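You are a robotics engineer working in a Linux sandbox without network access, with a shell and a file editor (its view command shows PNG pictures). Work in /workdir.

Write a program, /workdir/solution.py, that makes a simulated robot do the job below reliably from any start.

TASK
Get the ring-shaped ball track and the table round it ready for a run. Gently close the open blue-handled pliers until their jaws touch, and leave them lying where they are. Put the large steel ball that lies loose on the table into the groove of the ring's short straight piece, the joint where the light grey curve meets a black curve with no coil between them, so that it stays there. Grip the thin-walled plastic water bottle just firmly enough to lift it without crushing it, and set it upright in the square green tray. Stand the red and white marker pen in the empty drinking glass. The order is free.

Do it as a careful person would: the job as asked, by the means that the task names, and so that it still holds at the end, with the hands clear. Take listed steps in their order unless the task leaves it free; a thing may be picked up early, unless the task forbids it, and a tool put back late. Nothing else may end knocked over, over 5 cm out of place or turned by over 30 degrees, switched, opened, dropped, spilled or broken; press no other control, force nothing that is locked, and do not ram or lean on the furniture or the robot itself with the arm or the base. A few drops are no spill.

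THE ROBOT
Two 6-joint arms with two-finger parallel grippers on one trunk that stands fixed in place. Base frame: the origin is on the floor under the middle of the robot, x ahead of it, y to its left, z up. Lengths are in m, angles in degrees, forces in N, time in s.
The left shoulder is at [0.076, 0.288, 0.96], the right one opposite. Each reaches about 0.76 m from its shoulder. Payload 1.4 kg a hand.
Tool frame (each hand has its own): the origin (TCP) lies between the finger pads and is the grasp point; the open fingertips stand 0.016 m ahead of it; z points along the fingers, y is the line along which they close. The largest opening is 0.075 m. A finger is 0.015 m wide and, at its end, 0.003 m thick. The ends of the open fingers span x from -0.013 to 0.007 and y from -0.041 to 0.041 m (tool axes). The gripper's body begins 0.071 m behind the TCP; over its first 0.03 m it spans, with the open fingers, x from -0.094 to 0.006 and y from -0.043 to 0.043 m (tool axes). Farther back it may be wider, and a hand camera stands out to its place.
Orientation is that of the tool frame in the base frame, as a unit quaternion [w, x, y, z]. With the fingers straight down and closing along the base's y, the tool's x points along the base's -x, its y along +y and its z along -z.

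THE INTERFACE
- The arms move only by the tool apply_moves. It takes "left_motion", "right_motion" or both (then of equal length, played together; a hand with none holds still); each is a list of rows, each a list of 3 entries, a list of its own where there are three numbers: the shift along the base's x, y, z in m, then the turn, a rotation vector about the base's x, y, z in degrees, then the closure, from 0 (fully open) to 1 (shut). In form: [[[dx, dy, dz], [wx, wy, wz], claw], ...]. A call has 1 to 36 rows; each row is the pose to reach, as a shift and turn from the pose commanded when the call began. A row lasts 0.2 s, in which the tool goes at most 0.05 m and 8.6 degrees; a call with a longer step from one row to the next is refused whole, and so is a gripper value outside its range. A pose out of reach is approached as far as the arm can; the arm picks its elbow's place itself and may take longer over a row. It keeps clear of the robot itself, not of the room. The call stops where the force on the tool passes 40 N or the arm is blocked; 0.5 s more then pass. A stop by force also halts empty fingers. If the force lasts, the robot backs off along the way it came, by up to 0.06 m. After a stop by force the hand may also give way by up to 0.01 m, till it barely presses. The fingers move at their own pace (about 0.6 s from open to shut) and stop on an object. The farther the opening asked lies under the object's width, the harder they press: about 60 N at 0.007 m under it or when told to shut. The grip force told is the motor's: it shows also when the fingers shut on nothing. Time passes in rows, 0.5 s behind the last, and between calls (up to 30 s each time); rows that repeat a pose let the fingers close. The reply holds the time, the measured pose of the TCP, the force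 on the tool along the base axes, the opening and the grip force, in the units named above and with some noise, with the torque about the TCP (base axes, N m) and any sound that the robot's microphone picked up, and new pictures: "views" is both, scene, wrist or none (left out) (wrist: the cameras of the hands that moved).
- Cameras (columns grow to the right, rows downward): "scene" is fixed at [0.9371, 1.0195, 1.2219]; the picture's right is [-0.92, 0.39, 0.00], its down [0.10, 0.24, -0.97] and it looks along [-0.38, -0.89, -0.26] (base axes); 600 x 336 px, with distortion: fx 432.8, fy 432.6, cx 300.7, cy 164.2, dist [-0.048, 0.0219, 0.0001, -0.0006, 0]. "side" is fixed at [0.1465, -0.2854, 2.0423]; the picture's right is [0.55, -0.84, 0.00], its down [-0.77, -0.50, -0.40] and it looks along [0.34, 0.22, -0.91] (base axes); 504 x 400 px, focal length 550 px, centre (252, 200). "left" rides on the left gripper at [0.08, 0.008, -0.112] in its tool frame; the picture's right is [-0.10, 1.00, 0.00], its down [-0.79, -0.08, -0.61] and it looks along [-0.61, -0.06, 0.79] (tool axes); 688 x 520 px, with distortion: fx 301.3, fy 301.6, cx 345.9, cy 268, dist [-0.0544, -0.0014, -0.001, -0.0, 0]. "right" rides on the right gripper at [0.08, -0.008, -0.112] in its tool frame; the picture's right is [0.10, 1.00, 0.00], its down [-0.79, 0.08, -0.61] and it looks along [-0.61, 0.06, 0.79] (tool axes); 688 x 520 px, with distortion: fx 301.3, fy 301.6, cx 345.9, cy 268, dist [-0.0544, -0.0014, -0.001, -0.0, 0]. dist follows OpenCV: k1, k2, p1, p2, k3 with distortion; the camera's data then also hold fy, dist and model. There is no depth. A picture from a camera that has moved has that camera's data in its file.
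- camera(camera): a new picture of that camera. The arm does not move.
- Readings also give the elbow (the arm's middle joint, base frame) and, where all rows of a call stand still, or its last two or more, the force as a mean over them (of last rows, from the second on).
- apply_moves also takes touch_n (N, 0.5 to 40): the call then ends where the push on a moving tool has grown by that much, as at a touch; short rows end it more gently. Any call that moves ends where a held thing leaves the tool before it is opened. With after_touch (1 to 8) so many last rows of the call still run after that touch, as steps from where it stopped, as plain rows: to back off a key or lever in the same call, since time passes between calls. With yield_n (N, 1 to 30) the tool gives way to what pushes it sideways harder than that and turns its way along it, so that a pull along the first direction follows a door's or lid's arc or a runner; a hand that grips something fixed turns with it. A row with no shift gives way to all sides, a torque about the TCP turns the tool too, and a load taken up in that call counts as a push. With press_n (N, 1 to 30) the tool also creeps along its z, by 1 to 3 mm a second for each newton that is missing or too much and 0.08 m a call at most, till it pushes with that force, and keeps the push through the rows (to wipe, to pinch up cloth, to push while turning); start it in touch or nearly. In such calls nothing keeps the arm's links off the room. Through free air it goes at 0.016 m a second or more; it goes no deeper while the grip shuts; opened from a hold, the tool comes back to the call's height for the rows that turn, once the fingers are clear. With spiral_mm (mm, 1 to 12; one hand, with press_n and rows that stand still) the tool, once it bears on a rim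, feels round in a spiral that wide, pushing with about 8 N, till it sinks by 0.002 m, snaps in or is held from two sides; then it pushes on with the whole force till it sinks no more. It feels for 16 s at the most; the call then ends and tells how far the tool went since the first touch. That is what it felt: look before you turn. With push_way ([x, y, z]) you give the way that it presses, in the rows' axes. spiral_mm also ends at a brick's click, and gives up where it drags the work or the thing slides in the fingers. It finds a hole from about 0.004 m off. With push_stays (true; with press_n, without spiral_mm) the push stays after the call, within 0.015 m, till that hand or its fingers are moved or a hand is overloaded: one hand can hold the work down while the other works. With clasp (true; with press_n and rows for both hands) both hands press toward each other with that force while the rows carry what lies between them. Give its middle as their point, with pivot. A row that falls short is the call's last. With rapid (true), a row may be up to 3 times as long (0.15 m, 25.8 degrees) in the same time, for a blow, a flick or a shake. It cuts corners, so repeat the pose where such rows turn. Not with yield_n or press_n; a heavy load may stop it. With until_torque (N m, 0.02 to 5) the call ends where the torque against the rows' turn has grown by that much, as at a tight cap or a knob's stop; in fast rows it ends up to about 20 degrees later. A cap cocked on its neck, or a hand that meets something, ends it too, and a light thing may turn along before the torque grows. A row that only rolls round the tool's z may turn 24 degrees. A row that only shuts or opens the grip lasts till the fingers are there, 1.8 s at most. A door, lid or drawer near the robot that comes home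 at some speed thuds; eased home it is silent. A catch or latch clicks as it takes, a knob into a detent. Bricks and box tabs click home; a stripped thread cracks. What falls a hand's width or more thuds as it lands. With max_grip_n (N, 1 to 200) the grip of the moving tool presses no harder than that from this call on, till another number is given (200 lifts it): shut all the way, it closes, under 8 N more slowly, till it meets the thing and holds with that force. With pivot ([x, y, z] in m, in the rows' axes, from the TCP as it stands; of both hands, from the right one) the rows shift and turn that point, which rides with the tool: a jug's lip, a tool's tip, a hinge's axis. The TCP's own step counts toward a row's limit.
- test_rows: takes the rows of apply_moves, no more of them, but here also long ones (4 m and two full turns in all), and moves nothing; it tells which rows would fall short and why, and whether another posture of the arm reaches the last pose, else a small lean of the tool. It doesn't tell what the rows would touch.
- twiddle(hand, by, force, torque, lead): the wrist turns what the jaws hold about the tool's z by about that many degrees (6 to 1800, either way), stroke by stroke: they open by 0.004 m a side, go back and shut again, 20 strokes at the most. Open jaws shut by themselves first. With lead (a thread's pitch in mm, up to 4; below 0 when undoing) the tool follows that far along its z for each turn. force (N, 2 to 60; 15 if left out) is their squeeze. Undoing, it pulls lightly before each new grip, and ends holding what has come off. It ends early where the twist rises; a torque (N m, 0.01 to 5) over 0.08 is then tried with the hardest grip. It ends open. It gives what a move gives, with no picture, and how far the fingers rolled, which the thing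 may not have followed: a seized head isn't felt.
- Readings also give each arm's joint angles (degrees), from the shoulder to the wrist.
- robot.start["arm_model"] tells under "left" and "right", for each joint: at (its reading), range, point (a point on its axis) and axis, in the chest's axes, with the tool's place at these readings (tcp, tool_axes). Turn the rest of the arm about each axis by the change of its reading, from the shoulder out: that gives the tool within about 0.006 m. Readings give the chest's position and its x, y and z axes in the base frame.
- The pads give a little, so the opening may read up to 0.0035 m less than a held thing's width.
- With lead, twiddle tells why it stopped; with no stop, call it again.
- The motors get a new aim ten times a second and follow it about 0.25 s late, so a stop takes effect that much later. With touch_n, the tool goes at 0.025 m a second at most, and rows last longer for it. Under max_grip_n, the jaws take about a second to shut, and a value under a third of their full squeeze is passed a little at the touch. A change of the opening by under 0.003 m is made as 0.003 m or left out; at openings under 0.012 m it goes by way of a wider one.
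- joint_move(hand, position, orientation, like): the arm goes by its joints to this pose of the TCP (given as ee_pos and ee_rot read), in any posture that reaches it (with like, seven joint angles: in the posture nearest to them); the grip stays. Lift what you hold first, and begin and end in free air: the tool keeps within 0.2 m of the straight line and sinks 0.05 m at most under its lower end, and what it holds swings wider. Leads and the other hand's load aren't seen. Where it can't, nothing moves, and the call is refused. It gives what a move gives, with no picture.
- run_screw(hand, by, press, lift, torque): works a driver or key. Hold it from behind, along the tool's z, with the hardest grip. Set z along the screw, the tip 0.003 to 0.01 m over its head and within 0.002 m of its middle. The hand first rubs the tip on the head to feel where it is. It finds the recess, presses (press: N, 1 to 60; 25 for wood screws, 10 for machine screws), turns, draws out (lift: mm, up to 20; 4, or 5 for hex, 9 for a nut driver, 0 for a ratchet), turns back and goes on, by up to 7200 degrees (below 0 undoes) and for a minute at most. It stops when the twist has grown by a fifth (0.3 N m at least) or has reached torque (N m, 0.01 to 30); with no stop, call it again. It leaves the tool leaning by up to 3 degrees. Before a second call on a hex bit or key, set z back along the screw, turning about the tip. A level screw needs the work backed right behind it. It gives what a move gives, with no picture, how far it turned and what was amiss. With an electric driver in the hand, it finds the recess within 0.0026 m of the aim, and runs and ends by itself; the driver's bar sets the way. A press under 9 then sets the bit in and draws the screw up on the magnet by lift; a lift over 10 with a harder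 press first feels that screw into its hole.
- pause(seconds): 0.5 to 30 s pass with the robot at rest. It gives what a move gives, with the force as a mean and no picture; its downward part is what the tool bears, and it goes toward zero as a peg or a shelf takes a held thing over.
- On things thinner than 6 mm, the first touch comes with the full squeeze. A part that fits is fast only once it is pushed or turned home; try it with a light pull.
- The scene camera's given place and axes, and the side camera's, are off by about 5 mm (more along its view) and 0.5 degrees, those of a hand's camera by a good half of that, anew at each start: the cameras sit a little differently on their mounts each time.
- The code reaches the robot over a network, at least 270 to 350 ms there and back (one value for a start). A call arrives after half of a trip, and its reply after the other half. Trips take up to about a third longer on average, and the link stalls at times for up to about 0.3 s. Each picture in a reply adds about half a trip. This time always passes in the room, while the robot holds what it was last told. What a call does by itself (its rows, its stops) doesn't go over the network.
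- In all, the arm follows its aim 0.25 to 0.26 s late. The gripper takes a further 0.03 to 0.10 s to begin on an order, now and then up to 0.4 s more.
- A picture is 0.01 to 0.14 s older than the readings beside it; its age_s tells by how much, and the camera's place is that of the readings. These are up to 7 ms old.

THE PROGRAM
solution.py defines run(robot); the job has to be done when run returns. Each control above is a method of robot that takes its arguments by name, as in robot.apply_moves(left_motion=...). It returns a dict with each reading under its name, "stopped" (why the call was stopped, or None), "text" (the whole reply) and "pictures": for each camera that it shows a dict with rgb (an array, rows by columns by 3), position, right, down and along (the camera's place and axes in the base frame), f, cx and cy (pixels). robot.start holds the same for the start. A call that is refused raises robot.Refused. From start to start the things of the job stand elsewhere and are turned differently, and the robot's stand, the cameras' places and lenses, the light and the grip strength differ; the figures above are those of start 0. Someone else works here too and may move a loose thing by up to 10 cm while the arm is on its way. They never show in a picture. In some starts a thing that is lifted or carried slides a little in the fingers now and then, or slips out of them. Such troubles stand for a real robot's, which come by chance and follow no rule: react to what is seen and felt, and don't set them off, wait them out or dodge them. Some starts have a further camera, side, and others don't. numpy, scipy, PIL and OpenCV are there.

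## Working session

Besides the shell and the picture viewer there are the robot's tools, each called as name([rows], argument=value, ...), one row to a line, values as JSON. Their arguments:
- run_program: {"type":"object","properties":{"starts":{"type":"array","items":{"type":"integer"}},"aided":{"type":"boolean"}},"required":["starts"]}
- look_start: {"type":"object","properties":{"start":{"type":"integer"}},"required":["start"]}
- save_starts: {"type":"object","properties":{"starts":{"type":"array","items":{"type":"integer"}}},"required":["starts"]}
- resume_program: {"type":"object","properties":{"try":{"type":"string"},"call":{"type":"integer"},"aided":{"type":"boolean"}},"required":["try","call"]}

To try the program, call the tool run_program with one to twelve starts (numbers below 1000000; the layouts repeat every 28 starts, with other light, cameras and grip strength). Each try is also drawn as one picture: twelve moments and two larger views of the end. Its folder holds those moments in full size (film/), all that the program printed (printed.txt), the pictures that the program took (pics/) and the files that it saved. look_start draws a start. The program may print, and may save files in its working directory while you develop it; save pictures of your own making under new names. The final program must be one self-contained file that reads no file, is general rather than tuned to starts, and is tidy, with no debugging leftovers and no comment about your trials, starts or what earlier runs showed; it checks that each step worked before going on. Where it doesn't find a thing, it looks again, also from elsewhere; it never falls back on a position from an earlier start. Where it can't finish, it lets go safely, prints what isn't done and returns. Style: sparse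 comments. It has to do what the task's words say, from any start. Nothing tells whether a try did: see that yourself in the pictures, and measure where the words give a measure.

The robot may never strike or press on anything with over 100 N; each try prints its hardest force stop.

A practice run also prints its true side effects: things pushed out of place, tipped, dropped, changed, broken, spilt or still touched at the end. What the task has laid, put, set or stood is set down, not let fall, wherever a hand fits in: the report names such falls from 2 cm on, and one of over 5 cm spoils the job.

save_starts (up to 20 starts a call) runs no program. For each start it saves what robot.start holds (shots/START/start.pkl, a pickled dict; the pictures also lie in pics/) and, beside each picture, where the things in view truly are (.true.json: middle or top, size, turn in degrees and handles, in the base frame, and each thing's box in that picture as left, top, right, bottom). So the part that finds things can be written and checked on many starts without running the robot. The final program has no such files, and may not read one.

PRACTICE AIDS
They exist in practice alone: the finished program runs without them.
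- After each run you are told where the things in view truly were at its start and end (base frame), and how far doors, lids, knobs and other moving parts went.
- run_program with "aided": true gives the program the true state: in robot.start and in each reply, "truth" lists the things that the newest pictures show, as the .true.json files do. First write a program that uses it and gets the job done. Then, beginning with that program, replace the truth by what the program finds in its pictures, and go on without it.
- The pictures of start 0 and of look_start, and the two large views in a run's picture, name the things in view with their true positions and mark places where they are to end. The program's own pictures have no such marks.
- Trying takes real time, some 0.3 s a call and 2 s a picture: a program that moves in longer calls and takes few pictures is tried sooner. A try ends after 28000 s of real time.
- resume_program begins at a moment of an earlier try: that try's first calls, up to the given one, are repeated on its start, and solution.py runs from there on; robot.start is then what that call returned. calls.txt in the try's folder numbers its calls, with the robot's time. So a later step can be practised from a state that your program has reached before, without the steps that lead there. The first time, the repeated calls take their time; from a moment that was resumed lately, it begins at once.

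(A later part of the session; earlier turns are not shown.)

```bash
cd /workdir; cat src/a_kin.py src/b_cal.py
```

```text
"""Closes the pliers, seats the ball, stands the pen in the glass and sets the bottle in the tray."""
from collections import Counter
from contextlib import suppress
from dataclasses import dataclass
from itertools import combinations, product

import cv2
import numpy as np
from scipy.sparse.csgraph import dijkstra
from scipy.spatial import Delaunay
from scipy.spatial.transform import Rotation

HANDS = ("left", "right")
SIDE = {"left": 1.0, "right": -1.0}
UP = np.array([0.0, 0.0, 1.0])

# Shapes of the things, in metres.
BALL_RADIUS = 0.009
PEN_RADIUS, PEN_HALF = 0.009, 0.068
GLASS_RADIUS, GLASS_TOP, GLASS_FLOOR = 0.039, 0.092, 0.011
BOTTLE_RADIUS, BOTTLE_TOP, LID_RADIUS, LID_HEIGHT = 0.032, 0.216, 0.014, 0.206
TRAY_HALF, TRAY_TOP = 0.05, 0.02
# One handle of the shut pliers, from the pivot.
HANDLE = np.array([[-0.0185, 0.0104], [-0.0240, 0.0135], [-0.0326, 0.0179], [-0.0410, 0.0214], [-0.0494, 0.0244],
                   [-0.0574, 0.0262], [-0.0654, 0.0272], [-0.0730, 0.0269], [-0.0805, 0.0258], [-0.0873, 0.0243],
                   [-0.0920, 0.0232]])
STRAIGHT, CURVE_RADIUS, GROOVE_HEIGHT = 0.04, 0.15, 0.051
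# Corners of the track's cross-section: inward from the groove, height, and the side that is solid.
TRACK_CORNERS = [(-0.033, 0.0, 1), (-0.033, 0.041, 1), (-0.01, 0.063, -1), (0.0095, 0.054, -1), (0.0235, 0.0385, -1),
                 (0.0235, 0.0, -1)]


class Failed(Exception):
    """A step did not work out."""


class NoWay(Failed):
    """No clear way was found for a step."""


class Blocked(Failed):
    """The loaded arm stayed too far from its command, which the robot then gave up."""


def unit(v):
    return v / np.maximum(np.linalg.norm(v, axis=-1, keepdims=True), 1e-12)


def norm(v):
    return np.linalg.norm(v, axis=-1)


def turn(axis, degrees):
    a = np.radians(np.asarray(degrees, float))
    i, j = (axis + 1) % 3, (axis + 2) % 3
    m = np.zeros(a.shape + (3, 3))
    m[..., axis, axis] = 1
    m[..., i, i] = m[..., j, j] = np.cos(a)
    m[..., j, i] = np.sin(a)
    m[..., i, j] = -np.sin(a)
    return m


def level(degrees):
    return turn(2, degrees)[..., 0]


def bearing(v):
    return np.degrees(np.arctan2(v[..., 1], v[..., 0]))


def inverted(m):
    return np.swapaxes(m, -1, -2)


def rotvec(m):
    return Rotation.from_matrix(m).as_rotvec()


def rotmat(v):
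    return Rotation.from_rotvec(v).as_matrix()


def grid(*axes):
    return np.array(list(product(*axes)), float)


def circle(radius, count=24):
    return radius * level(np.arange(count) * 360 / count)[:, :2]


# ---------------------------------------------------------------- kinematics

# Joints, in degrees: yaw, shoulder, elbow, wrist pitch, wrist swing, roll.
LOWER = np.array([-148.0, -88, 13.8, -88, -88, -118])
UPPER = np.array([148.0, 118, 175, 88, 88, 118])
UPPER_ARM = np.array([0, 0, 0.264])
FOREARM = np.array([0.245, 0, 0.06])
WRIST = np.array([0, 0, -0.074])
TOOL = np.array([0.044, 0, 0.1663])
SHOULDER = np.array([0.02, 0, 0])
FINGERS_DOWN = np.diag([-1.0, 1, -1])


def arm_base(hand):
    return np.array([0.06, 0.3 * SIDE[hand], 0.96])


def from_reading(hand, r):
    s = SIDE[hand]
    return np.array([-s * r[0], r[1], r[3], r[4], s * (r[5] - 90), s * r[6]])


def to_reading(hand, q):
    s = SIDE[hand]
    return [float(a) for a in (-s * q[0], q[1], 0, q[2], q[3], 90 + s * q[4], s * q[5])]


def links(hand, q):
    """Origin and axes of the upper arm, forearm, wrist and tool."""
    yaw, shoulder, elbow, pitch, swing, roll = np.moveaxis(np.asarray(q, float), -1, 0)
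    base = turn(2, yaw)
    r1 = base @ turn(1, shoulder)
    r2 = base @ turn(1, shoulder + elbow - 90)
    r3 = base @ turn(1, shoulder + elbow + pitch - 180)
    r4 = r3 @ turn(0, swing) @ turn(2, roll) @ FINGERS_DOWN
    p1 = arm_base(hand) + base @ SHOULDER
    p2 = p1 + r1 @ UPPER_ARM
    p3 = p2 + r2 @ FOREARM
    return (p1, r1), (p2, r2), (p3, r3), (p3 + r3 @ WRIST + r4 @ TOOL, r4)


def forward(hand, q):
    return links(hand, q)[3]


def inverse(hand, p, r):
    """Elbow-up joint angles for tool poses; NaN where out of reach."""
    w = p - r @ TOOL - arm_base(hand)
    yaw = bearing(w)
    m = turn(2, -yaw) @ r @ FINGERS_DOWN
    lean = np.arctan2(m[..., 0, 2], m[..., 2, 2])
    lean = np.where(lean > np.pi / 2, lean - 2 * np.pi, lean)
    swing = -np.arcsin(np.clip(m[..., 1, 2], -1, 1))
    roll = np.arctan2(m[..., 1, 0], m[..., 1, 1])
    out = norm(w[..., :2]) - SHOULDER[0] - WRIST[2] * np.sin(lean)
    up = w[..., 2] - WRIST[2] * np.cos(lean)
    a, b = norm(UPPER_ARM), norm(FOREARM)
    cosine = (out**2 + up**2 - a * a - b * b) / (2 * a * b)
    bend = np.arccos(np.where(np.abs(cosine) <= 1, cosine, np.nan))
    shoulder = np.arctan2(out, up) - np.arctan2(b * np.sin(bend), a + b * np.cos(bend))
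    elbow = bend + np.arctan2(FOREARM[2], FOREARM[0])
    rest = np.stack([shoulder, elbow, lean + np.pi - shoulder - elbow, swing, roll], -1)
    return np.concatenate([yaw[..., None], np.degrees(rest)], -1)


def tool_axes(heading, tilt, roll=0.0, swing=0.0):
    """Fingers tilted from straight down toward the heading."""
    return turn(2, heading) @ turn(1, -np.asarray(tilt)) @ turn(0, swing) @ turn(2, roll) @ FINGERS_DOWN


# ---------------------------------------------------------------- cameras and calibration

CAMERA_AT = {h: np.array([0.08, 0.008 * SIDE[h], -0.1112]) for h in HANDS}
FINGERTIPS = np.array([[0.0056, -0.0395, 0.0153], [0.0056, 0.0395, 0.0153]])
# Errors of an arm: joint offsets (degrees), the camera mount's turn (degrees) and shift (mm), the give of
# shoulder, elbow and wrist under their own weight (degrees per N m), and the tool's shift at WORK_POSE (mm).
ARM_USUAL = np.r_[np.zeros(12), 0.03, 0.08, 0.25, np.zeros(3)]
ARM_SPREAD = np.array([0.6, 0.6, 0.8, 3.5, 2.0, 3.5, 0.3, 0.3, 0.3, 3.0, 3.0, 3.0, 0.03, 0.08, 0.15, 6.0, 6.0, 6.0])
WORK_POSE = np.array([15.0, 50, 85, 30, 0, 0])
POSTURE_SPREAD = np.r_[0.2, 0.2, 0.2, 0.4, 0.4, 0.4, np.full(9, 1e-4), 1.5, 1.5, 1.5]
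PICTURE_SPREAD = np.array([0.0015] * 3 + [0.0004] * 3)


def joint_error(errors, q):
    shoulder, elbow, pitch = np.moveaxis(np.radians(q[..., 1:4]), -1, 0)
    on_wrist = 1.3 * np.sin(shoulder + elbow + pitch) * np.cos(np.radians(q[..., 4]))
    on_elbow = on_wrist + 4.4 * np.sin(shoulder + elbow - 0.24)
    on_shoulder = on_elbow + 7.8 * np.sin(shoulder)
    error = np.broadcast_to(errors[:6], q.shape).copy()
    error[..., 1:4] += errors[12:15] * np.stack([on_shoulder, on_elbow, on_wrist], -1)
    return error


def mirrored(hand, q):
    return np.asarray(q, float) * [-SIDE[hand], 1, 1, 1, -SIDE[hand], -SIDE[hand]]


def base_shift(hand, errors):
    q = mirrored(hand, WORK_POSE)
    return errors[15:] / 1000 + forward(hand, q)[0] - forward(hand, q + joint_error(errors, q))[0]


def true_pose(hand, errors, q):
    p, r = forward(hand, q + joint_error(errors, q))
    return p + base_shift(hand, errors), r


class View:
    """A hand camera's picture with the pose it was taken from."""

    def __init__(self, hand, picture, reading, in_front=()):
        self.hand = hand
        self.rgb = np.ascontiguousarray(picture["rgb"])
        self.size = self.rgb.shape[1::-1]
        self.focal = np.array([picture["f"], picture.get("fy", picture["f"])])
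        self.centre = np.array([picture["cx"], picture["cy"]])
        self.dist = np.array(picture.get("dist", np.zeros(5)), float)
        self.joints = from_reading(hand, reading[hand + "_joint angles"])
        self.gap = reading[hand + "_finger_gap"]
        read_axes = rotmat(rotvec(np.stack([picture[k] for k in ("right", "down", "along")], 1)))
        self.mount = forward(hand, self.joints)[1].T @ read_axes
        self.in_front = in_front
        self.cache = {}
        self.place(ARM_USUAL)

    def place(self, errors):
        self.errors = errors
        self.at, self.axes = self.pose_with(errors)

    def pose_with(self, errors):
        p, r = true_pose(self.hand, errors, self.joints)
        return p + r @ (CAMERA_AT[self.hand] + errors[9:12] / 1000), r @ rotmat(np.radians(errors[6:9])) @ self.mount

    def pixels_on_tool(self, errors, points):
        p, r = true_pose(self.hand, errors, self.joints)
        at, axes = self.pose_with(errors)
        return self.pixels((p + points @ r.T - at) @ axes)

    def pixels(self, local):
        depth = np.maximum(local[..., 2], 1e-4)
        x, y = local[..., 0] / depth, local[..., 1] / depth
        k1, k2, p1, p2, k3 = self.dist
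        r2 = np.minimum(x * x + y * y, 3.2)
        gain = 1 + r2 * (k1 + r2 * (k2 + r2 * k3))
        u = x * gain + 2 * p1 * x * y + p2 * (r2 + 2 * x * x)
        v = y * gain + 2 * p2 * x * y + p1 * (r2 + 2 * y * y)
        pixels = np.stack([u, v], -1) * self.focal + self.centre
        return np.where((x * x + y * y < 3.2)[..., None], pixels, -999.0)

    def project(self, points):
        return self.pixels((points - self.at) @ self.axes)

    def local_rays(self, pixels):
        matrix = np.array([[self.focal[0], 0, self.centre[0]], [0, self.focal[1], self.centre[1]], [0, 0, 1]])
        flat = cv2.undistortPoints(np.asarray(pixels, float).reshape(-1, 1, 2), matrix, self.dist)[:, 0]
        return unit(np.c_[flat, np.ones(len(flat))])

    def layer(self, make):
        if make not in self.cache:
            self.cache[make] = make(self)
        return self.cache[make]


def hand_parts(gap):
    """Corner points, in the tool frame, of convex pieces that cover what a hand's camera sees of it."""
    profile = np.array([[0.007, 0.016, 0.003], [-0.009, 0.016, 0.003], [0.007, -0.056, 0.028],
                        [-0.05, -0.056, 0.028], [-0.088, -0.056, 0.006], [0.007, -0.066, 0.028]])
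    parts = [grid([-0.094, 0.006], [-0.05, 0.05], [-0.062, -0.1])]
    for side in (-1, 1):
        parts.append(np.array([[x, side * (gap / 2 + k * t), z] for x, z, t in profile for k in (0, 1)]))
        parts.append(grid([-0.09, 0.007], [side * (gap / 2 + 0.028), 0], [-0.057, -0.07]))
    return parts


def unhidden(view):
    """1 where the picture is clear of the robot and what it holds."""
    mask = np.ones(view.size[::-1], np.uint8)
    for part in hand_parts(view.gap):
        pixels = view.pixels_on_tool(view.errors, part)
        cv2.fillConvexPoly(mask, cv2.convexHull(pixels[pixels[:, 0] > -900].round().astype(np.int32)), 0)
    for ball in view.in_front:
        local = (ball[:3] - view.at) @ view.axes
        rim = view.pixels(local + ball[3] * circle(1, 8) @ np.linalg.svd(local[None])[2][1:])
        if (rim[:, 0] > -900).sum() > 2:
            cv2.fillConvexPoly(mask, cv2.convexHull(rim[rim[:, 0] > -900].round().astype(np.int32)), 0)
    return cv2.erode(mask, np.ones((7, 7), np.uint8))


def find_fingertips(views):
    """Pixels of the two open fingertips: the hand is what stays dark in all its pictures."""
    steady = np.percentile([v.rgb.max(2) for v in views], 70, axis=0).astype(np.float32)
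    tips = []
    for guess in views[0].pixels_on_tool(ARM_USUAL, FINGERTIPS):
        x, y = np.round(guess).astype(int) - [32, 30]
        patch = cv2.resize(steady[y:y + 72, x:x + 64], None, fx=4, fy=4, interpolation=cv2.INTER_CUBIC)
        dark = patch < (np.percentile(patch[-24:], 10) + np.median(patch[:100])) / 2
        count, labels = cv2.connectedComponents(dark.astype(np.uint8))
        at_foot = np.bincount(labels[-1], minlength=count + 1)[1:]
        rows, columns = np.nonzero(labels == at_foot.argmax() + 1)
        if len(rows) < 500 or rows.min() < 3:
            return None
        top = rows <= np.sort(rows)[40] + 16
        tips.append(np.array([columns[top].mean(), rows[top].mean()]) / 4 - 0.375 + [x, y])
    return np.array(tips)


def features(view):
    grey = cv2.GaussianBlur(cv2.cvtColor(view.rgb, cv2.COLOR_RGB2GRAY), (0, 0), 0.7)
    grey = cv2.createCLAHE(3, (6, 6)).apply(grey)
    sift = cv2.SIFT_create(2500, 3, 0.02, 10, 1.6, True)
    points, codes = sift.detectAndCompute(grey, cv2.erode(unhidden(view), np.ones((13, 13), np.uint8)))
    if len(points) < 8:
        return np.zeros((0, 3)), np.zeros((0, 128), np.float32)
    return view.local_rays([p.pt for p in points]), np.sqrt(codes / codes.sum(1, keepdims=True))


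def match(a, b, gate):
    """Rays to the same spots in two views, sought within gate radians of the epipolar plane."""
    (rays_a, codes_a), (rays_b, codes_b) = a.layer(features), b.layer(features)
    if min(len(rays_a), len(rays_b)) < 8 or norm(b.at - a.at) < 0.02:
        return rays_a[:0], rays_b[:0]
    base = unit(b.at - a.at)
    da, db = (rays_a @ a.axes.T).astype(np.float32), (rays_b @ b.axes.T).astype(np.float32)
    likeness = codes_a @ codes_b.T
    likeness[np.abs(unit(np.cross(base, da)).astype(np.float32) @ db.T) > gate] = 0
    likeness[(da @ base)[:, None] < (db @ base)[None] - gate] = 0
    rows, best = np.arange(len(da)), likeness.argmax(1)
    first = likeness[rows, best]
    mutual = first >= likeness.max(0)[best]
    likeness[rows, best] = 0
    keep = mutual & (first > 0.9) & (1 - first < 0.6 * (1 - likeness.max(1)))
    return rays_a[keep], rays_b[best[keep]]


def epipolar_misses(a, b, rays_a, rays_b):
    """Misses in pixels, and their slopes by the turn and shift of both cameras."""
    da, db, base = rays_a @ a.axes.T, rays_b @ b.axes.T, b.at - a.at
    across_a, across_b, normal = np.cross(db, base), np.cross(base, da), np.cross(da, db)
    size = np.maximum(np.hypot(norm(across_a), norm(across_b)), 0.2 * norm(base))[:, None]
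    miss, on_a, on_b = (normal @ base)[:, None] / size, (da @ base)[:, None], (db @ base)[:, None]
    stretch = 2 * base - on_a * da - on_b * db
    slope = np.c_[np.cross(da, across_a), -normal, np.cross(db, across_b), normal]
    slope -= miss / size * np.c_[on_a * across_b, -stretch, -on_b * across_a, stretch]
    return a.focal[0] * miss[:, 0], a.focal[0] * slope / size


def crossing_heights(a, b, rays_a, rays_b):
    """Heights at which matched rays cross, with the same slopes, and how sure each height is."""
    def heights(move):
        da, db = rays_a @ (rotmat(move[:3]) @ a.axes).T, rays_b @ (rotmat(move[6:9]) @ b.axes).T
        at, normal = a.at + move[3:6], np.cross(da, db)
        depth = np.sum(np.cross(b.at + move[9:] - at, db) * normal, 1) / (norm(normal) ** 2 + 1e-9)
        return at[2] + da[:, 2] * depth

    height = heights(np.zeros(12))
    slope = np.stack([(heights(step) - height) / 1e-5 for step in np.eye(12) * 1e-5], 1)
    return height, slope, 0.4 / a.focal[0] * norm(slope[:, [0, 1, 2, 6, 7, 8]]) + 0.0003


def pose_slope(view):
    """How the camera turns and shifts with each of its arm's errors."""
    at, axes = view.pose_with(view.errors)
    poses = [view.pose_with(view.errors + step) for step in np.eye(len(ARM_USUAL)) * 0.01]
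    return np.array([np.r_[rotvec(r @ axes.T), p - at] for p, r in poses]).T / 0.01


def fingertip_misses(view, tips):
    def miss(errors):
        return (view.pixels_on_tool(errors, FINGERTIPS) - tips).ravel() / 0.4

    now = miss(view.errors)
    return now, np.stack([(miss(view.errors + step) - now) / 0.01 for step in np.eye(len(ARM_USUAL)) * 0.01], 1)


def robust(miss, slope):
    weight = 1 / (1 + miss * miss)
    return miss * weight, slope * weight[:, None]


def newton_step(terms):
    miss, slope = (np.concatenate(part) for part in zip(*terms))
    return -np.linalg.solve(slope.T @ slope, slope.T @ miss)


class Calibration:
    """The arms' errors and the table's height that make the survey pictures agree."""

    def __init__(self, views):
        self.views = views
        size = len(ARM_USUAL)
        usual = np.r_[ARM_USUAL, ARM_USUAL, np.zeros(6 * len(views) + 1)]
        spread = np.r_[ARM_SPREAD, ARM_SPREAD, np.tile(PICTURE_SPREAD, len(views)), 1e3]
        self._apply(usual)
        own = [[view for view in views if view.hand == hand] for hand in HANDS]
        tips = [find_fingertips(group) for group in own]
        x = usual
        for fine, gate, scales in ((False, 0.25, np.geomspace(30, 1, 18)), (True, 0.008, np.geomspace(2, 0.8, 8))):
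            pairs = [(i, j, *match(views[i], views[j], gate)) for i, j in combinations(range(len(views)), 2)]
            pairs = [pair for pair in pairs if len(pair[2]) >= 6]
            if fine:
                x[-1] = self._table_level(pairs)
            for scale in scales:
                slopes = np.zeros((len(views), 6, len(x)))
                for k, view in enumerate(views):
                    slopes[k, :, size * HANDS.index(view.hand) + np.arange(size)] = pose_slope(view).T
                    slopes[k, :, 2 * size + 6 * k + np.arange(6)] = np.eye(6)
                terms = [((x - usual) / spread, np.diag(1 / spread))]
                for i, j, rays_a, rays_b in pairs:
                    both = np.r_[slopes[i], slopes[j]]
                    miss, slope = epipolar_misses(views[i], views[j], rays_a, rays_b)
                    terms.append(robust(miss / scale, slope @ both / scale))
                    if fine:
                        height, slope, doubt = crossing_heights(views[i], views[j], rays_a, rays_b)
                        slope = slope @ both - np.eye(len(x))[-1]
                        weight = (np.abs(miss) < 1.2) / (2 * scale * doubt)
                        terms.append(robust((height - x[-1]) * weight, slope * weight[:, None]))
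                for n in range(2):
                    if tips[n] is not None:
                        miss, slope = fingertip_misses(own[n][0], tips[n])
                        terms.append((miss, np.pad(slope, ((0, 0), (n * size, len(x) - (n + 1) * size)))))
                x = x + newton_step(terms)
                self._apply(x)
        self._table_level(pairs)
        self.table = x[-1]

    def _apply(self, x):
        size = len(ARM_USUAL)
        self.errors = dict(zip(HANDS, x[:2 * size].reshape(2, size)))
        for view, own in zip(self.views, x[2 * size:-1].reshape(-1, 6)):
            view.place(self.errors[view.hand])
            view.axes, view.at = rotmat(own[:3]) @ view.axes, view.at + own[3:]

    def _table_level(self, pairs):
        levels = np.arange(0.6, 0.9, 0.0005)
        votes = np.zeros(len(levels))
        for i, j, *rays in pairs:
            height, _, doubt = crossing_heights(self.views[i], self.views[j], *rays)
            good = (np.abs(epipolar_misses(self.views[i], self.views[j], *rays)[0]) < 0.8) & (doubt < 0.004)
            votes += np.exp(-0.5 * ((height[good] - levels[:, None]) / 0.002) ** 2).sum(1)
        self.support = votes.max()
        return levels[votes.argmax()]

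    def locate(self, view):
        """Refits the arm's errors, for this picture's posture, to what the picture shares with the survey."""
        usual = self.errors[view.hand]
        view.place(usual)
        pairs = [(other, *match(view, other, 0.03)) for other in self.views]
        for scale in np.geomspace(5, 0.8, 9):
            miss, slope = (np.concatenate(part) for part in zip(*(epipolar_misses(view, *pair) for pair in pairs)))
            prior = (view.errors - usual) / POSTURE_SPREAD, np.diag(1 / POSTURE_SPREAD)
            view.place(view.errors + newton_step([prior, robust(miss / scale, slope[:, :6] @ pose_slope(view) / scale)]))
        view.support = np.sum(np.abs(miss) < 1)
        if view.support < 40:
            view.place(usual)
```

```bash
cd /workdir; cat dev/lib.py dev/ed.py dev/build.sh dev/y5.py dev/guard.py dev/rec.py dev/mock.py; ls runs dev
```

```text
import sys,glob,pickle,json,time,os
sys.path.insert(0,'/workdir/dev')
from mont import mont
for _f in sorted(glob.glob('/workdir/src/*.py')): exec(compile(open(_f).read(),_f,'exec'))
np.set_printoptions(precision=4,suppress=True,linewidth=170)
def load(run):
    L=pickle.load(open(f'/workdir/runs/{run}/log.pkl','rb')); out=[]; T={}
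    for d in L:
        for c,P in d['pictures'].items():
            if c in HANDS:
                P=dict(P); P['rgb']=cv2.imdecode(P['rgb'],1)[...,::-1]; v=View(c,P,d); v.tag=d['tag']; v.rep=d; out.append(v)
        for t in d.get('truth',[]): T.setdefault(t['name']+('_top' if 'top' in t else ''),t)
    return out,T,L
def scene(run):
    Vs,T,L=load(run); Vs=[v for v in Vs if v.tag=='view']; E,table,P=pickle.load(open(f'/workdir/dev/{run}.cal2','rb'))
    for v,(a,r) in zip(Vs,P): v.at,v.axes,v.errors=a,r,E[v.hand]
    return Vs,T,table
RUNS=['006_start0']+[f'008_start{n}' for n in (2,5,6,7,11,16,17,18,21)]
def calib(run,Vs):
    E,table,P=pickle.load(open(f'/workdir/runs/{run}/cal.pkl','rb'))
    C=Calibration.__new__(Calibration); C.errors,C.table,C.views=E,table,[v for v in Vs if v.tag=='view'][-14:]
    for v,(a,r) in zip(C.views,P): v.at,v.axes,v.errors=a,r,E[v.hand]
    return C
def draw(v,pts,im=None,col=(0,0,255),s=1):
    im=cv2.resize(v.rgb[...,::-1],None,fx=s,fy=s,interpolation=cv2.INTER_CUBIC) if im is None else im
    for u in v.project(np.array(pts)): 
        if u[0]>-900: cv2.circle(im,tuple(np.round((u+.5)*s-.5).astype(int)),1,col,-1)
    return im
def located(run):
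    Vs,T,L=load(run); C=calib(run,Vs); V=[v for v in Vs if v.tag not in('view','start')]; o=pickle.load(open('/workdir/dev/012.loc','rb'))[run]
    for v,p in zip(V,o['V']): v.at,v.axes,v.errors,v.support=p
    f=lambda d:{k:Thing(**t) for k,t in d.items() if t}
    return V,C,f(o['th']),f(o['th2']),T,L
def crop(v,point,half=.03,size=200):
    u=v.project(np.array([point]))[0]; s=half*v.focal[0]/norm(point-v.at)
    M=np.array([[2*s/size,0,u[0]-s],[0,2*s/size,u[1]-s]])
    return cv2.warpAffine(v.rgb[...,::-1],M,(size,size),flags=cv2.INTER_CUBIC|cv2.WARP_INVERSE_MAP)
def opened(run):
    "views by call number (with the poses the program gave them), notes, things at each round, log"
    L=pickle.load(open(f'/workdir/runs/{run}/log.pkl','rb')); N=pickle.load(open(f'/workdir/runs/{run}/notes.pkl','rb')); V={}
    for k,at,axes,errors,support,front in N['poses']:
        d=L[k]; (c,P),=d['pictures'].items(); P=dict(P); P['rgb']=cv2.imdecode(P['rgb'],1)[...,::-1]
        v=View(c,P,d,front); v.at,v.axes,v.errors,v.support,v.tag,v.k=at,axes,errors,support,d['tag'],k; V[k]=v
    return V,N['notes'],[(k,{n:Thing(**t) for n,t in T.items()}) for k,T in N['rounds']],L
def things_at(R,k): return [T for n,T in R if n<=k][-1]
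def truth_at(L,k,name):
    for d in L[k::-1]:
        for t in d.get('truth',[]):
            if t['name']==name and 'centre' in t: return t
def sub(f,a,b):
    p='/workdir/src/'+f; s=open(p).read(); assert s.count(a)==1,(f,s.count(a),a[:60]); open(p,'w').write(s.replace(a,b))
def redef(f,name,new):
    import re
    p='/workdir/src/'+f; s=open(p).read(); m=re.search(r'^( *)def '+name+r'\(',s,re.M); ind=m.group(1)
    e=re.compile(r'\n+(?= {0,%d}\S)'%len(ind)).search(s,s.index('\n',m.end())); end=e.start() if e else len(s.rstrip())
    open(p,'w').write(s[:m.start()]+new.strip('\n')+s[end:])
#!/bin/bash
# usage: dev/build.sh dev/main.py
cd /workdir; cat src/*.py dev/rec.py "$@" dev/guard.py > solution.py; python3 -c "import ast;ast.parse(open('/workdir/solution.py').read())" && echo built
WATCHDOG=4200
_main=run
def run(robot):
    import traceback
    b=Rec(robot); notes=[]; pr=print
    def note(*a): notes.append((len(b.log),' '.join(map(str,a))))
    globals()['print']=lambda *a:(note(*a),pr(len(b.log),*a))
    def wrap(o,name,after):
        f=getattr(o,name)
        def g(s,*a,**k):
            b.tag={'calibrate':'view','look_round':'round'}[name]; f(s,*a,**k); after(s)
        setattr(o,name,g)
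    def cal(job):
        C=job.calibration; note('support',round(C.support),'table',round(C.table,4),[np.round(C.errors[h][:6],1).tolist() for h in HANDS])
        pickle.dump((C.errors,C.table,[(v.at,v.axes) for v in C.views]),open('cal.pkl','wb'))
    rounds=[]
    def rnd(job):
        note('round',{k[:8]:round(float(t.score),2) for k,t in job.things.items()},'open',job.things.get('pliers',Thing(0)).opening)
        rounds.append((len(b.log),{k:dict(vars(t),at=t.at.copy()) for k,t in job.things.items()}))
    wrap(Job,'calibrate',cal); wrap(Job,'look_round',rnd)
    for step,(done,do) in list(STEPS.items()):
        def g(job,do=do):
            b.tag=do.__name__; note('>',b.tag); do(job)
        STEPS[step]=(done,g)
    for name in ('bottle_slid','pen_slid','tray_in_place','turn_pen'):
        def g(*a,f=globals()[name],name=name):
            out=f(*a)
            if bool(out)!=(name=='tray_in_place'): print('  ',name,out)
            return out
        globals()[name]=g
    fa=Job.find_again
    def g(s,name,w): fa(s,name,w); print('   found again',name)
    Job.find_again=g
    db=Job.doubt
    def g3(s,name): out=db(s,name); print('   doubt',name,out); return out
    Job.doubt=g3
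    loc=Calibration.locate; poses=[]
    def g2(s,v): loc(s,v); poses.append((len(b.log)-1,v.at,v.axes,v.errors,v.support,v.in_front))
    Calibration.locate=g2
    try: _main(b)
    except BaseException: traceback.print_exc()
    finally:
        pr('stops',[(k,d['stopped'].split(': ')[1][4:16]) for k,d in enumerate(b.log) if d.get('stopped')])
        b.save(); pickle.dump(dict(notes=notes,rounds=rounds,poses=poses),open('notes.pkl','wb')); pr('t',b.last.get('time'))

_run=run
def run(robot):
    import signal, faulthandler
    def boom(*a): raise TimeoutError('watchdog')
    try:
        signal.signal(signal.SIGALRM,boom); signal.alarm(WATCHDOG)
    except Exception as e: print('no alarm',e)
    try: faulthandler.dump_traceback_later(WATCHDOG+60,exit=True)
    except Exception as e: print('no faulthandler',e)
    try: _run(robot)
    finally:
        try: signal.alarm(0); faulthandler.cancel_dump_traceback_later()
        except Exception: pass

import pickle
class Rec:
    def __init__(s,robot):
        s.r=robot; s.Refused=robot.Refused; s.start=robot.start; s.log=[]; s.tag='start'; s.last=robot.start; s.keep('start',{},robot.start)
    def keep(s,name,args,rep):
        if 'left_ee_pos' in rep: s.last=rep
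        d={k:v for k,v in s.last.items() if k.startswith(('left_','right_'))}
        d.update({k:v for k,v in rep.items() if k!='pictures'})
        d['pictures']={c:{k:(v if k!='rgb' else cv2.imencode('.png',v[...,::-1])[1]) for k,v in P.items()} for c,P in (rep.get('pictures') or {}).items() if c in HANDS}
        d['tag']=s.tag; d['call']=name; d['args']=args; s.log.append(d); return rep
    def __getattr__(s,name):
        return lambda **k: s.keep(name,k,getattr(s.r,name)(**k))
    def save(s): pickle.dump(s.log,open('log.pkl','wb'))
# kinematic mock: perfect arms, perception replaced by truth. usage: mock.py tasks starts...
exec(open('/workdir/dev/lib.py').read()); exec(open('/workdir/dev/truth.py').read())
import types
class Mock:
    class Refused(Exception): pass
    def __init__(s,n):
        s.start=pickle.load(open(f'/workdir/shots/{n}/start.pkl','rb')); s.st={k:v for k,v in s.start.items() if k!='pictures'}
        s.st.update(stopped=None); s.q={h:from_reading(h,s.st[h+'_joint angles']) for h in HANDS}; s.n=0; s.rows=0; s.width=0; s.trace=[]
    def rep(s):
        s.n+=1
        for h in HANDS: s.st[h+'_joint angles']=to_reading(h,s.q[h]); s.st[h+'_ee_pos']=forward(h,s.q[h])[0].tolist()
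        return dict(s.st,pictures={})
    def joint_move(s,hand,position,orientation,like): s.q[hand]=from_reading(hand,like); return s.rep()
    def pause(s,seconds): return s.rep()
    def camera(s,camera): return dict(pictures={camera:s.start['pictures'][camera]})
    def apply_moves(s,**k):
        for h in HANDS:
            rows=k.get(h+'_motion')
            if not rows: continue
            assert 1<=len(rows)<=36,len(rows)
            p0,r0=forward(h,s.q[h]); pl,rl=p0,r0
            for d,w,c in rows:
                p,r=p0+d,rotmat(np.radians(w))@r0
                assert norm(p-pl)<=.05 and np.degrees(norm(rotvec(r@rl.T)))<=8.6 and 0<=c<=1,(p-pl,np.degrees(norm(rotvec(r@rl.T))),c)
                pl,rl=p,r; q=inverse(h,p,r); s.rows+=1
                if slack(q)<-2: print('   ROW SHORT',q)
                if np.isfinite(q).all(): s.q[h]=q
                s.trace.append((h,s.q[h]))
            s.st[h+'_finger_gap']=max(FULL_GAP*(1-c),s.width if c>.87 else 0); s.st[h+'_grip_force']=6*(c>.87)
        return s.rep()

bottle_shift=lambda j,v: np.zeros(3)
bottle_slid=pen_slid=lambda *a: False
tray_in_place=lambda *a: True
find_standing_pen=lambda views,glass: Thing(glass.at,0)
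Arm.look=lambda self,at_load=False: None
def mock_round(job):
    for a in job.arms.values(): a.park()
    T=job.things
    if 'standing pen' in T: T.pop('pen',None)
    if 'ball' in T and norm(T['ball'].at-T['ring'].at)<.02: T['seated ball']=Thing(T.pop('ball').at+.05*UP)
Job.look_round=mock_round
Job.confirm=lambda s,name,view,p,r:(p,r)
def wrap(step,done,do,w):
    def f(job):
        m=job.robot; t=time.time(); m.width=w; c=m.n; rows=m.rows; m.note=''
        try:
            do(job)
            if do==close_pliers: job.things['pliers'].opening=0
        finally: OUT.append('%s %s%.0fs'%(do.__name__[:11],m.note,time.time()-t))
    STEPS[step]=(done,f)
for (step,(done,do)),w in zip(list(STEPS.items()),(.009,.018,.064,.018)): wrap(step,done,do,w)
_ch=cheapest
def cheapest(costs,what):
    k=_ch(costs,what); M.note+='%s%.1f '%('lr'[k[0]] if len(k)>1 else '',np.min(costs)); return k
def mock_cal(job):
    job.calibration=types.SimpleNamespace(table=.75,errors={h:ARM_USUAL for h in HANDS},locate=lambda v:None)
    job.things=true_things(shot_truth(job.robot.k)); job.on_table=[t.at[:2].copy() for t in job.things.values()]+[job.things["ring"].point(*p)[:2] for p in circle(.15,12)+[0,.17]]
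    if SHAKE: shake(job)
Job.calibrate=mock_cal
SHAKE=int(os.environ.get('SHAKE',0))
def shake(job):
    rnd=np.random.default_rng(job.robot.k+100*SHAKE); name=rnd.choice(['ball','pen','glass','bottle','tray','pliers']); t=job.things[name]; at=t.at.copy()
    R={'ball':.012,'pen':.012,'glass':.04,'bottle':.032,'tray':.06,'pliers':.03}[name]
    for _ in range(200):
        t.at=at+rnd.uniform(.04,.1)*level(rnd.uniform(0,360))
        pts=np.array([t.point(x,0,.005) for x in {'pen':(-.06,-.03,0,.03,.06),'pliers':(-.07,-.03,.02)}.get(name,(0,))])
        d=min(s(pts).min() for s in job.solids(but=['table',name]))
        if d>R+.02 and t.at[0]>job.on_table[5][0]-.01 and t.at[1]>-.27 and norm(t.at-job.things['tray'].at)>.08*(name!='tray')-1e-9: break
    OUT.append(f'[{name} {(t.at-at)[:2].round(2)}]')
if __name__=='__main__':
  for n in map(int,sys.argv[1:] or range(28)):
    M=Mock(n); M.k=n; OUT=[]; _p=print; print=lambda *a:OUT.append(' '.join(map(str,a)))
    try: run(M)
    finally: print=_p; print(n,' | '.join(OUT),'calls',M.n,flush=True)
dev:
005_start0.cal
005_start0.cal2
005_start0.gt
005_start0.things
005_start1.cal
005_start1.cal2
005_start1.gt
005_start1.things
006_start0.cal2
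006_start0.free
006_start0.things
008_start11.cal2
008_start11.free
008_start11.things
008_start16.cal2
008_start16.free
008_start16.things
008_start17.cal2
008_start17.free
008_start17.things
008_start18.cal2
008_start18.free
008_start18.things
008_start2.cal2
008_start2.free
008_start2.things
008_start21.cal2
008_start21.free
008_start21.things
008_start3.cal2
008_start3.free
008_start5.cal2
008_start5.free
008_start5.things
008_start6.cal2
008_start6.free
008_start6.things
008_start7.cal2
008_start7.free
008_start7.things
009_start3.free
011_start1.cal2
011_start1.things
012.loc
build.sh
calls.py
core0.py
ed.py
gauge.py
guard.py
k0.py
kinfit.py
leads.py
lib.py
lib0.py
mock.py
mock0.py
mont.py
notes.py
rec.py
restore.py
sfm.py
summ.py
t_block.py
t_block2.py
t_cal.py
t_conf.py
t_elbow.py
t_free.py
t_lid.py
t_model.py
t_moved.py
t_obj.py
t_pen.py
t_place.py
t_place2.py
t_ring.py
t_ring2.py
t_see.py
t_survey.py
t_tip.py
t_turn.py
truth.py
x1.py
x2.py
x3.py
x4.py
x5.py
x6.py
x7.py
y1.py
y2.py
y3.py
y4.py
y5.py
z1.py
z2.py

runs:
003_start0
004_start0
004_start1
004_start4
005_start0
005_start1
006_start0
007_start0
008_start11
008_start16
008_start17
008_start18
008_start2
008_start21
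008_start3
008_start5
008_start6
008_start7
009_start3
010_start3
011_start1
012_start2
012_start4
012_start5
013_start2
014_start5
015_start112
015_start115
015_start119
015_start122
015_start126
015_start133
016_start115
017_start115
018_start115
018_start119
018_start123
018_start128
018_start129
018_start130
018_start133
018_start140
019_start115
020_start143
020_start148
020_start149
020_start152
020_start153
020_start155
020_start158
020_start159
020_start160
020_start162
020_start163
020_start165
```

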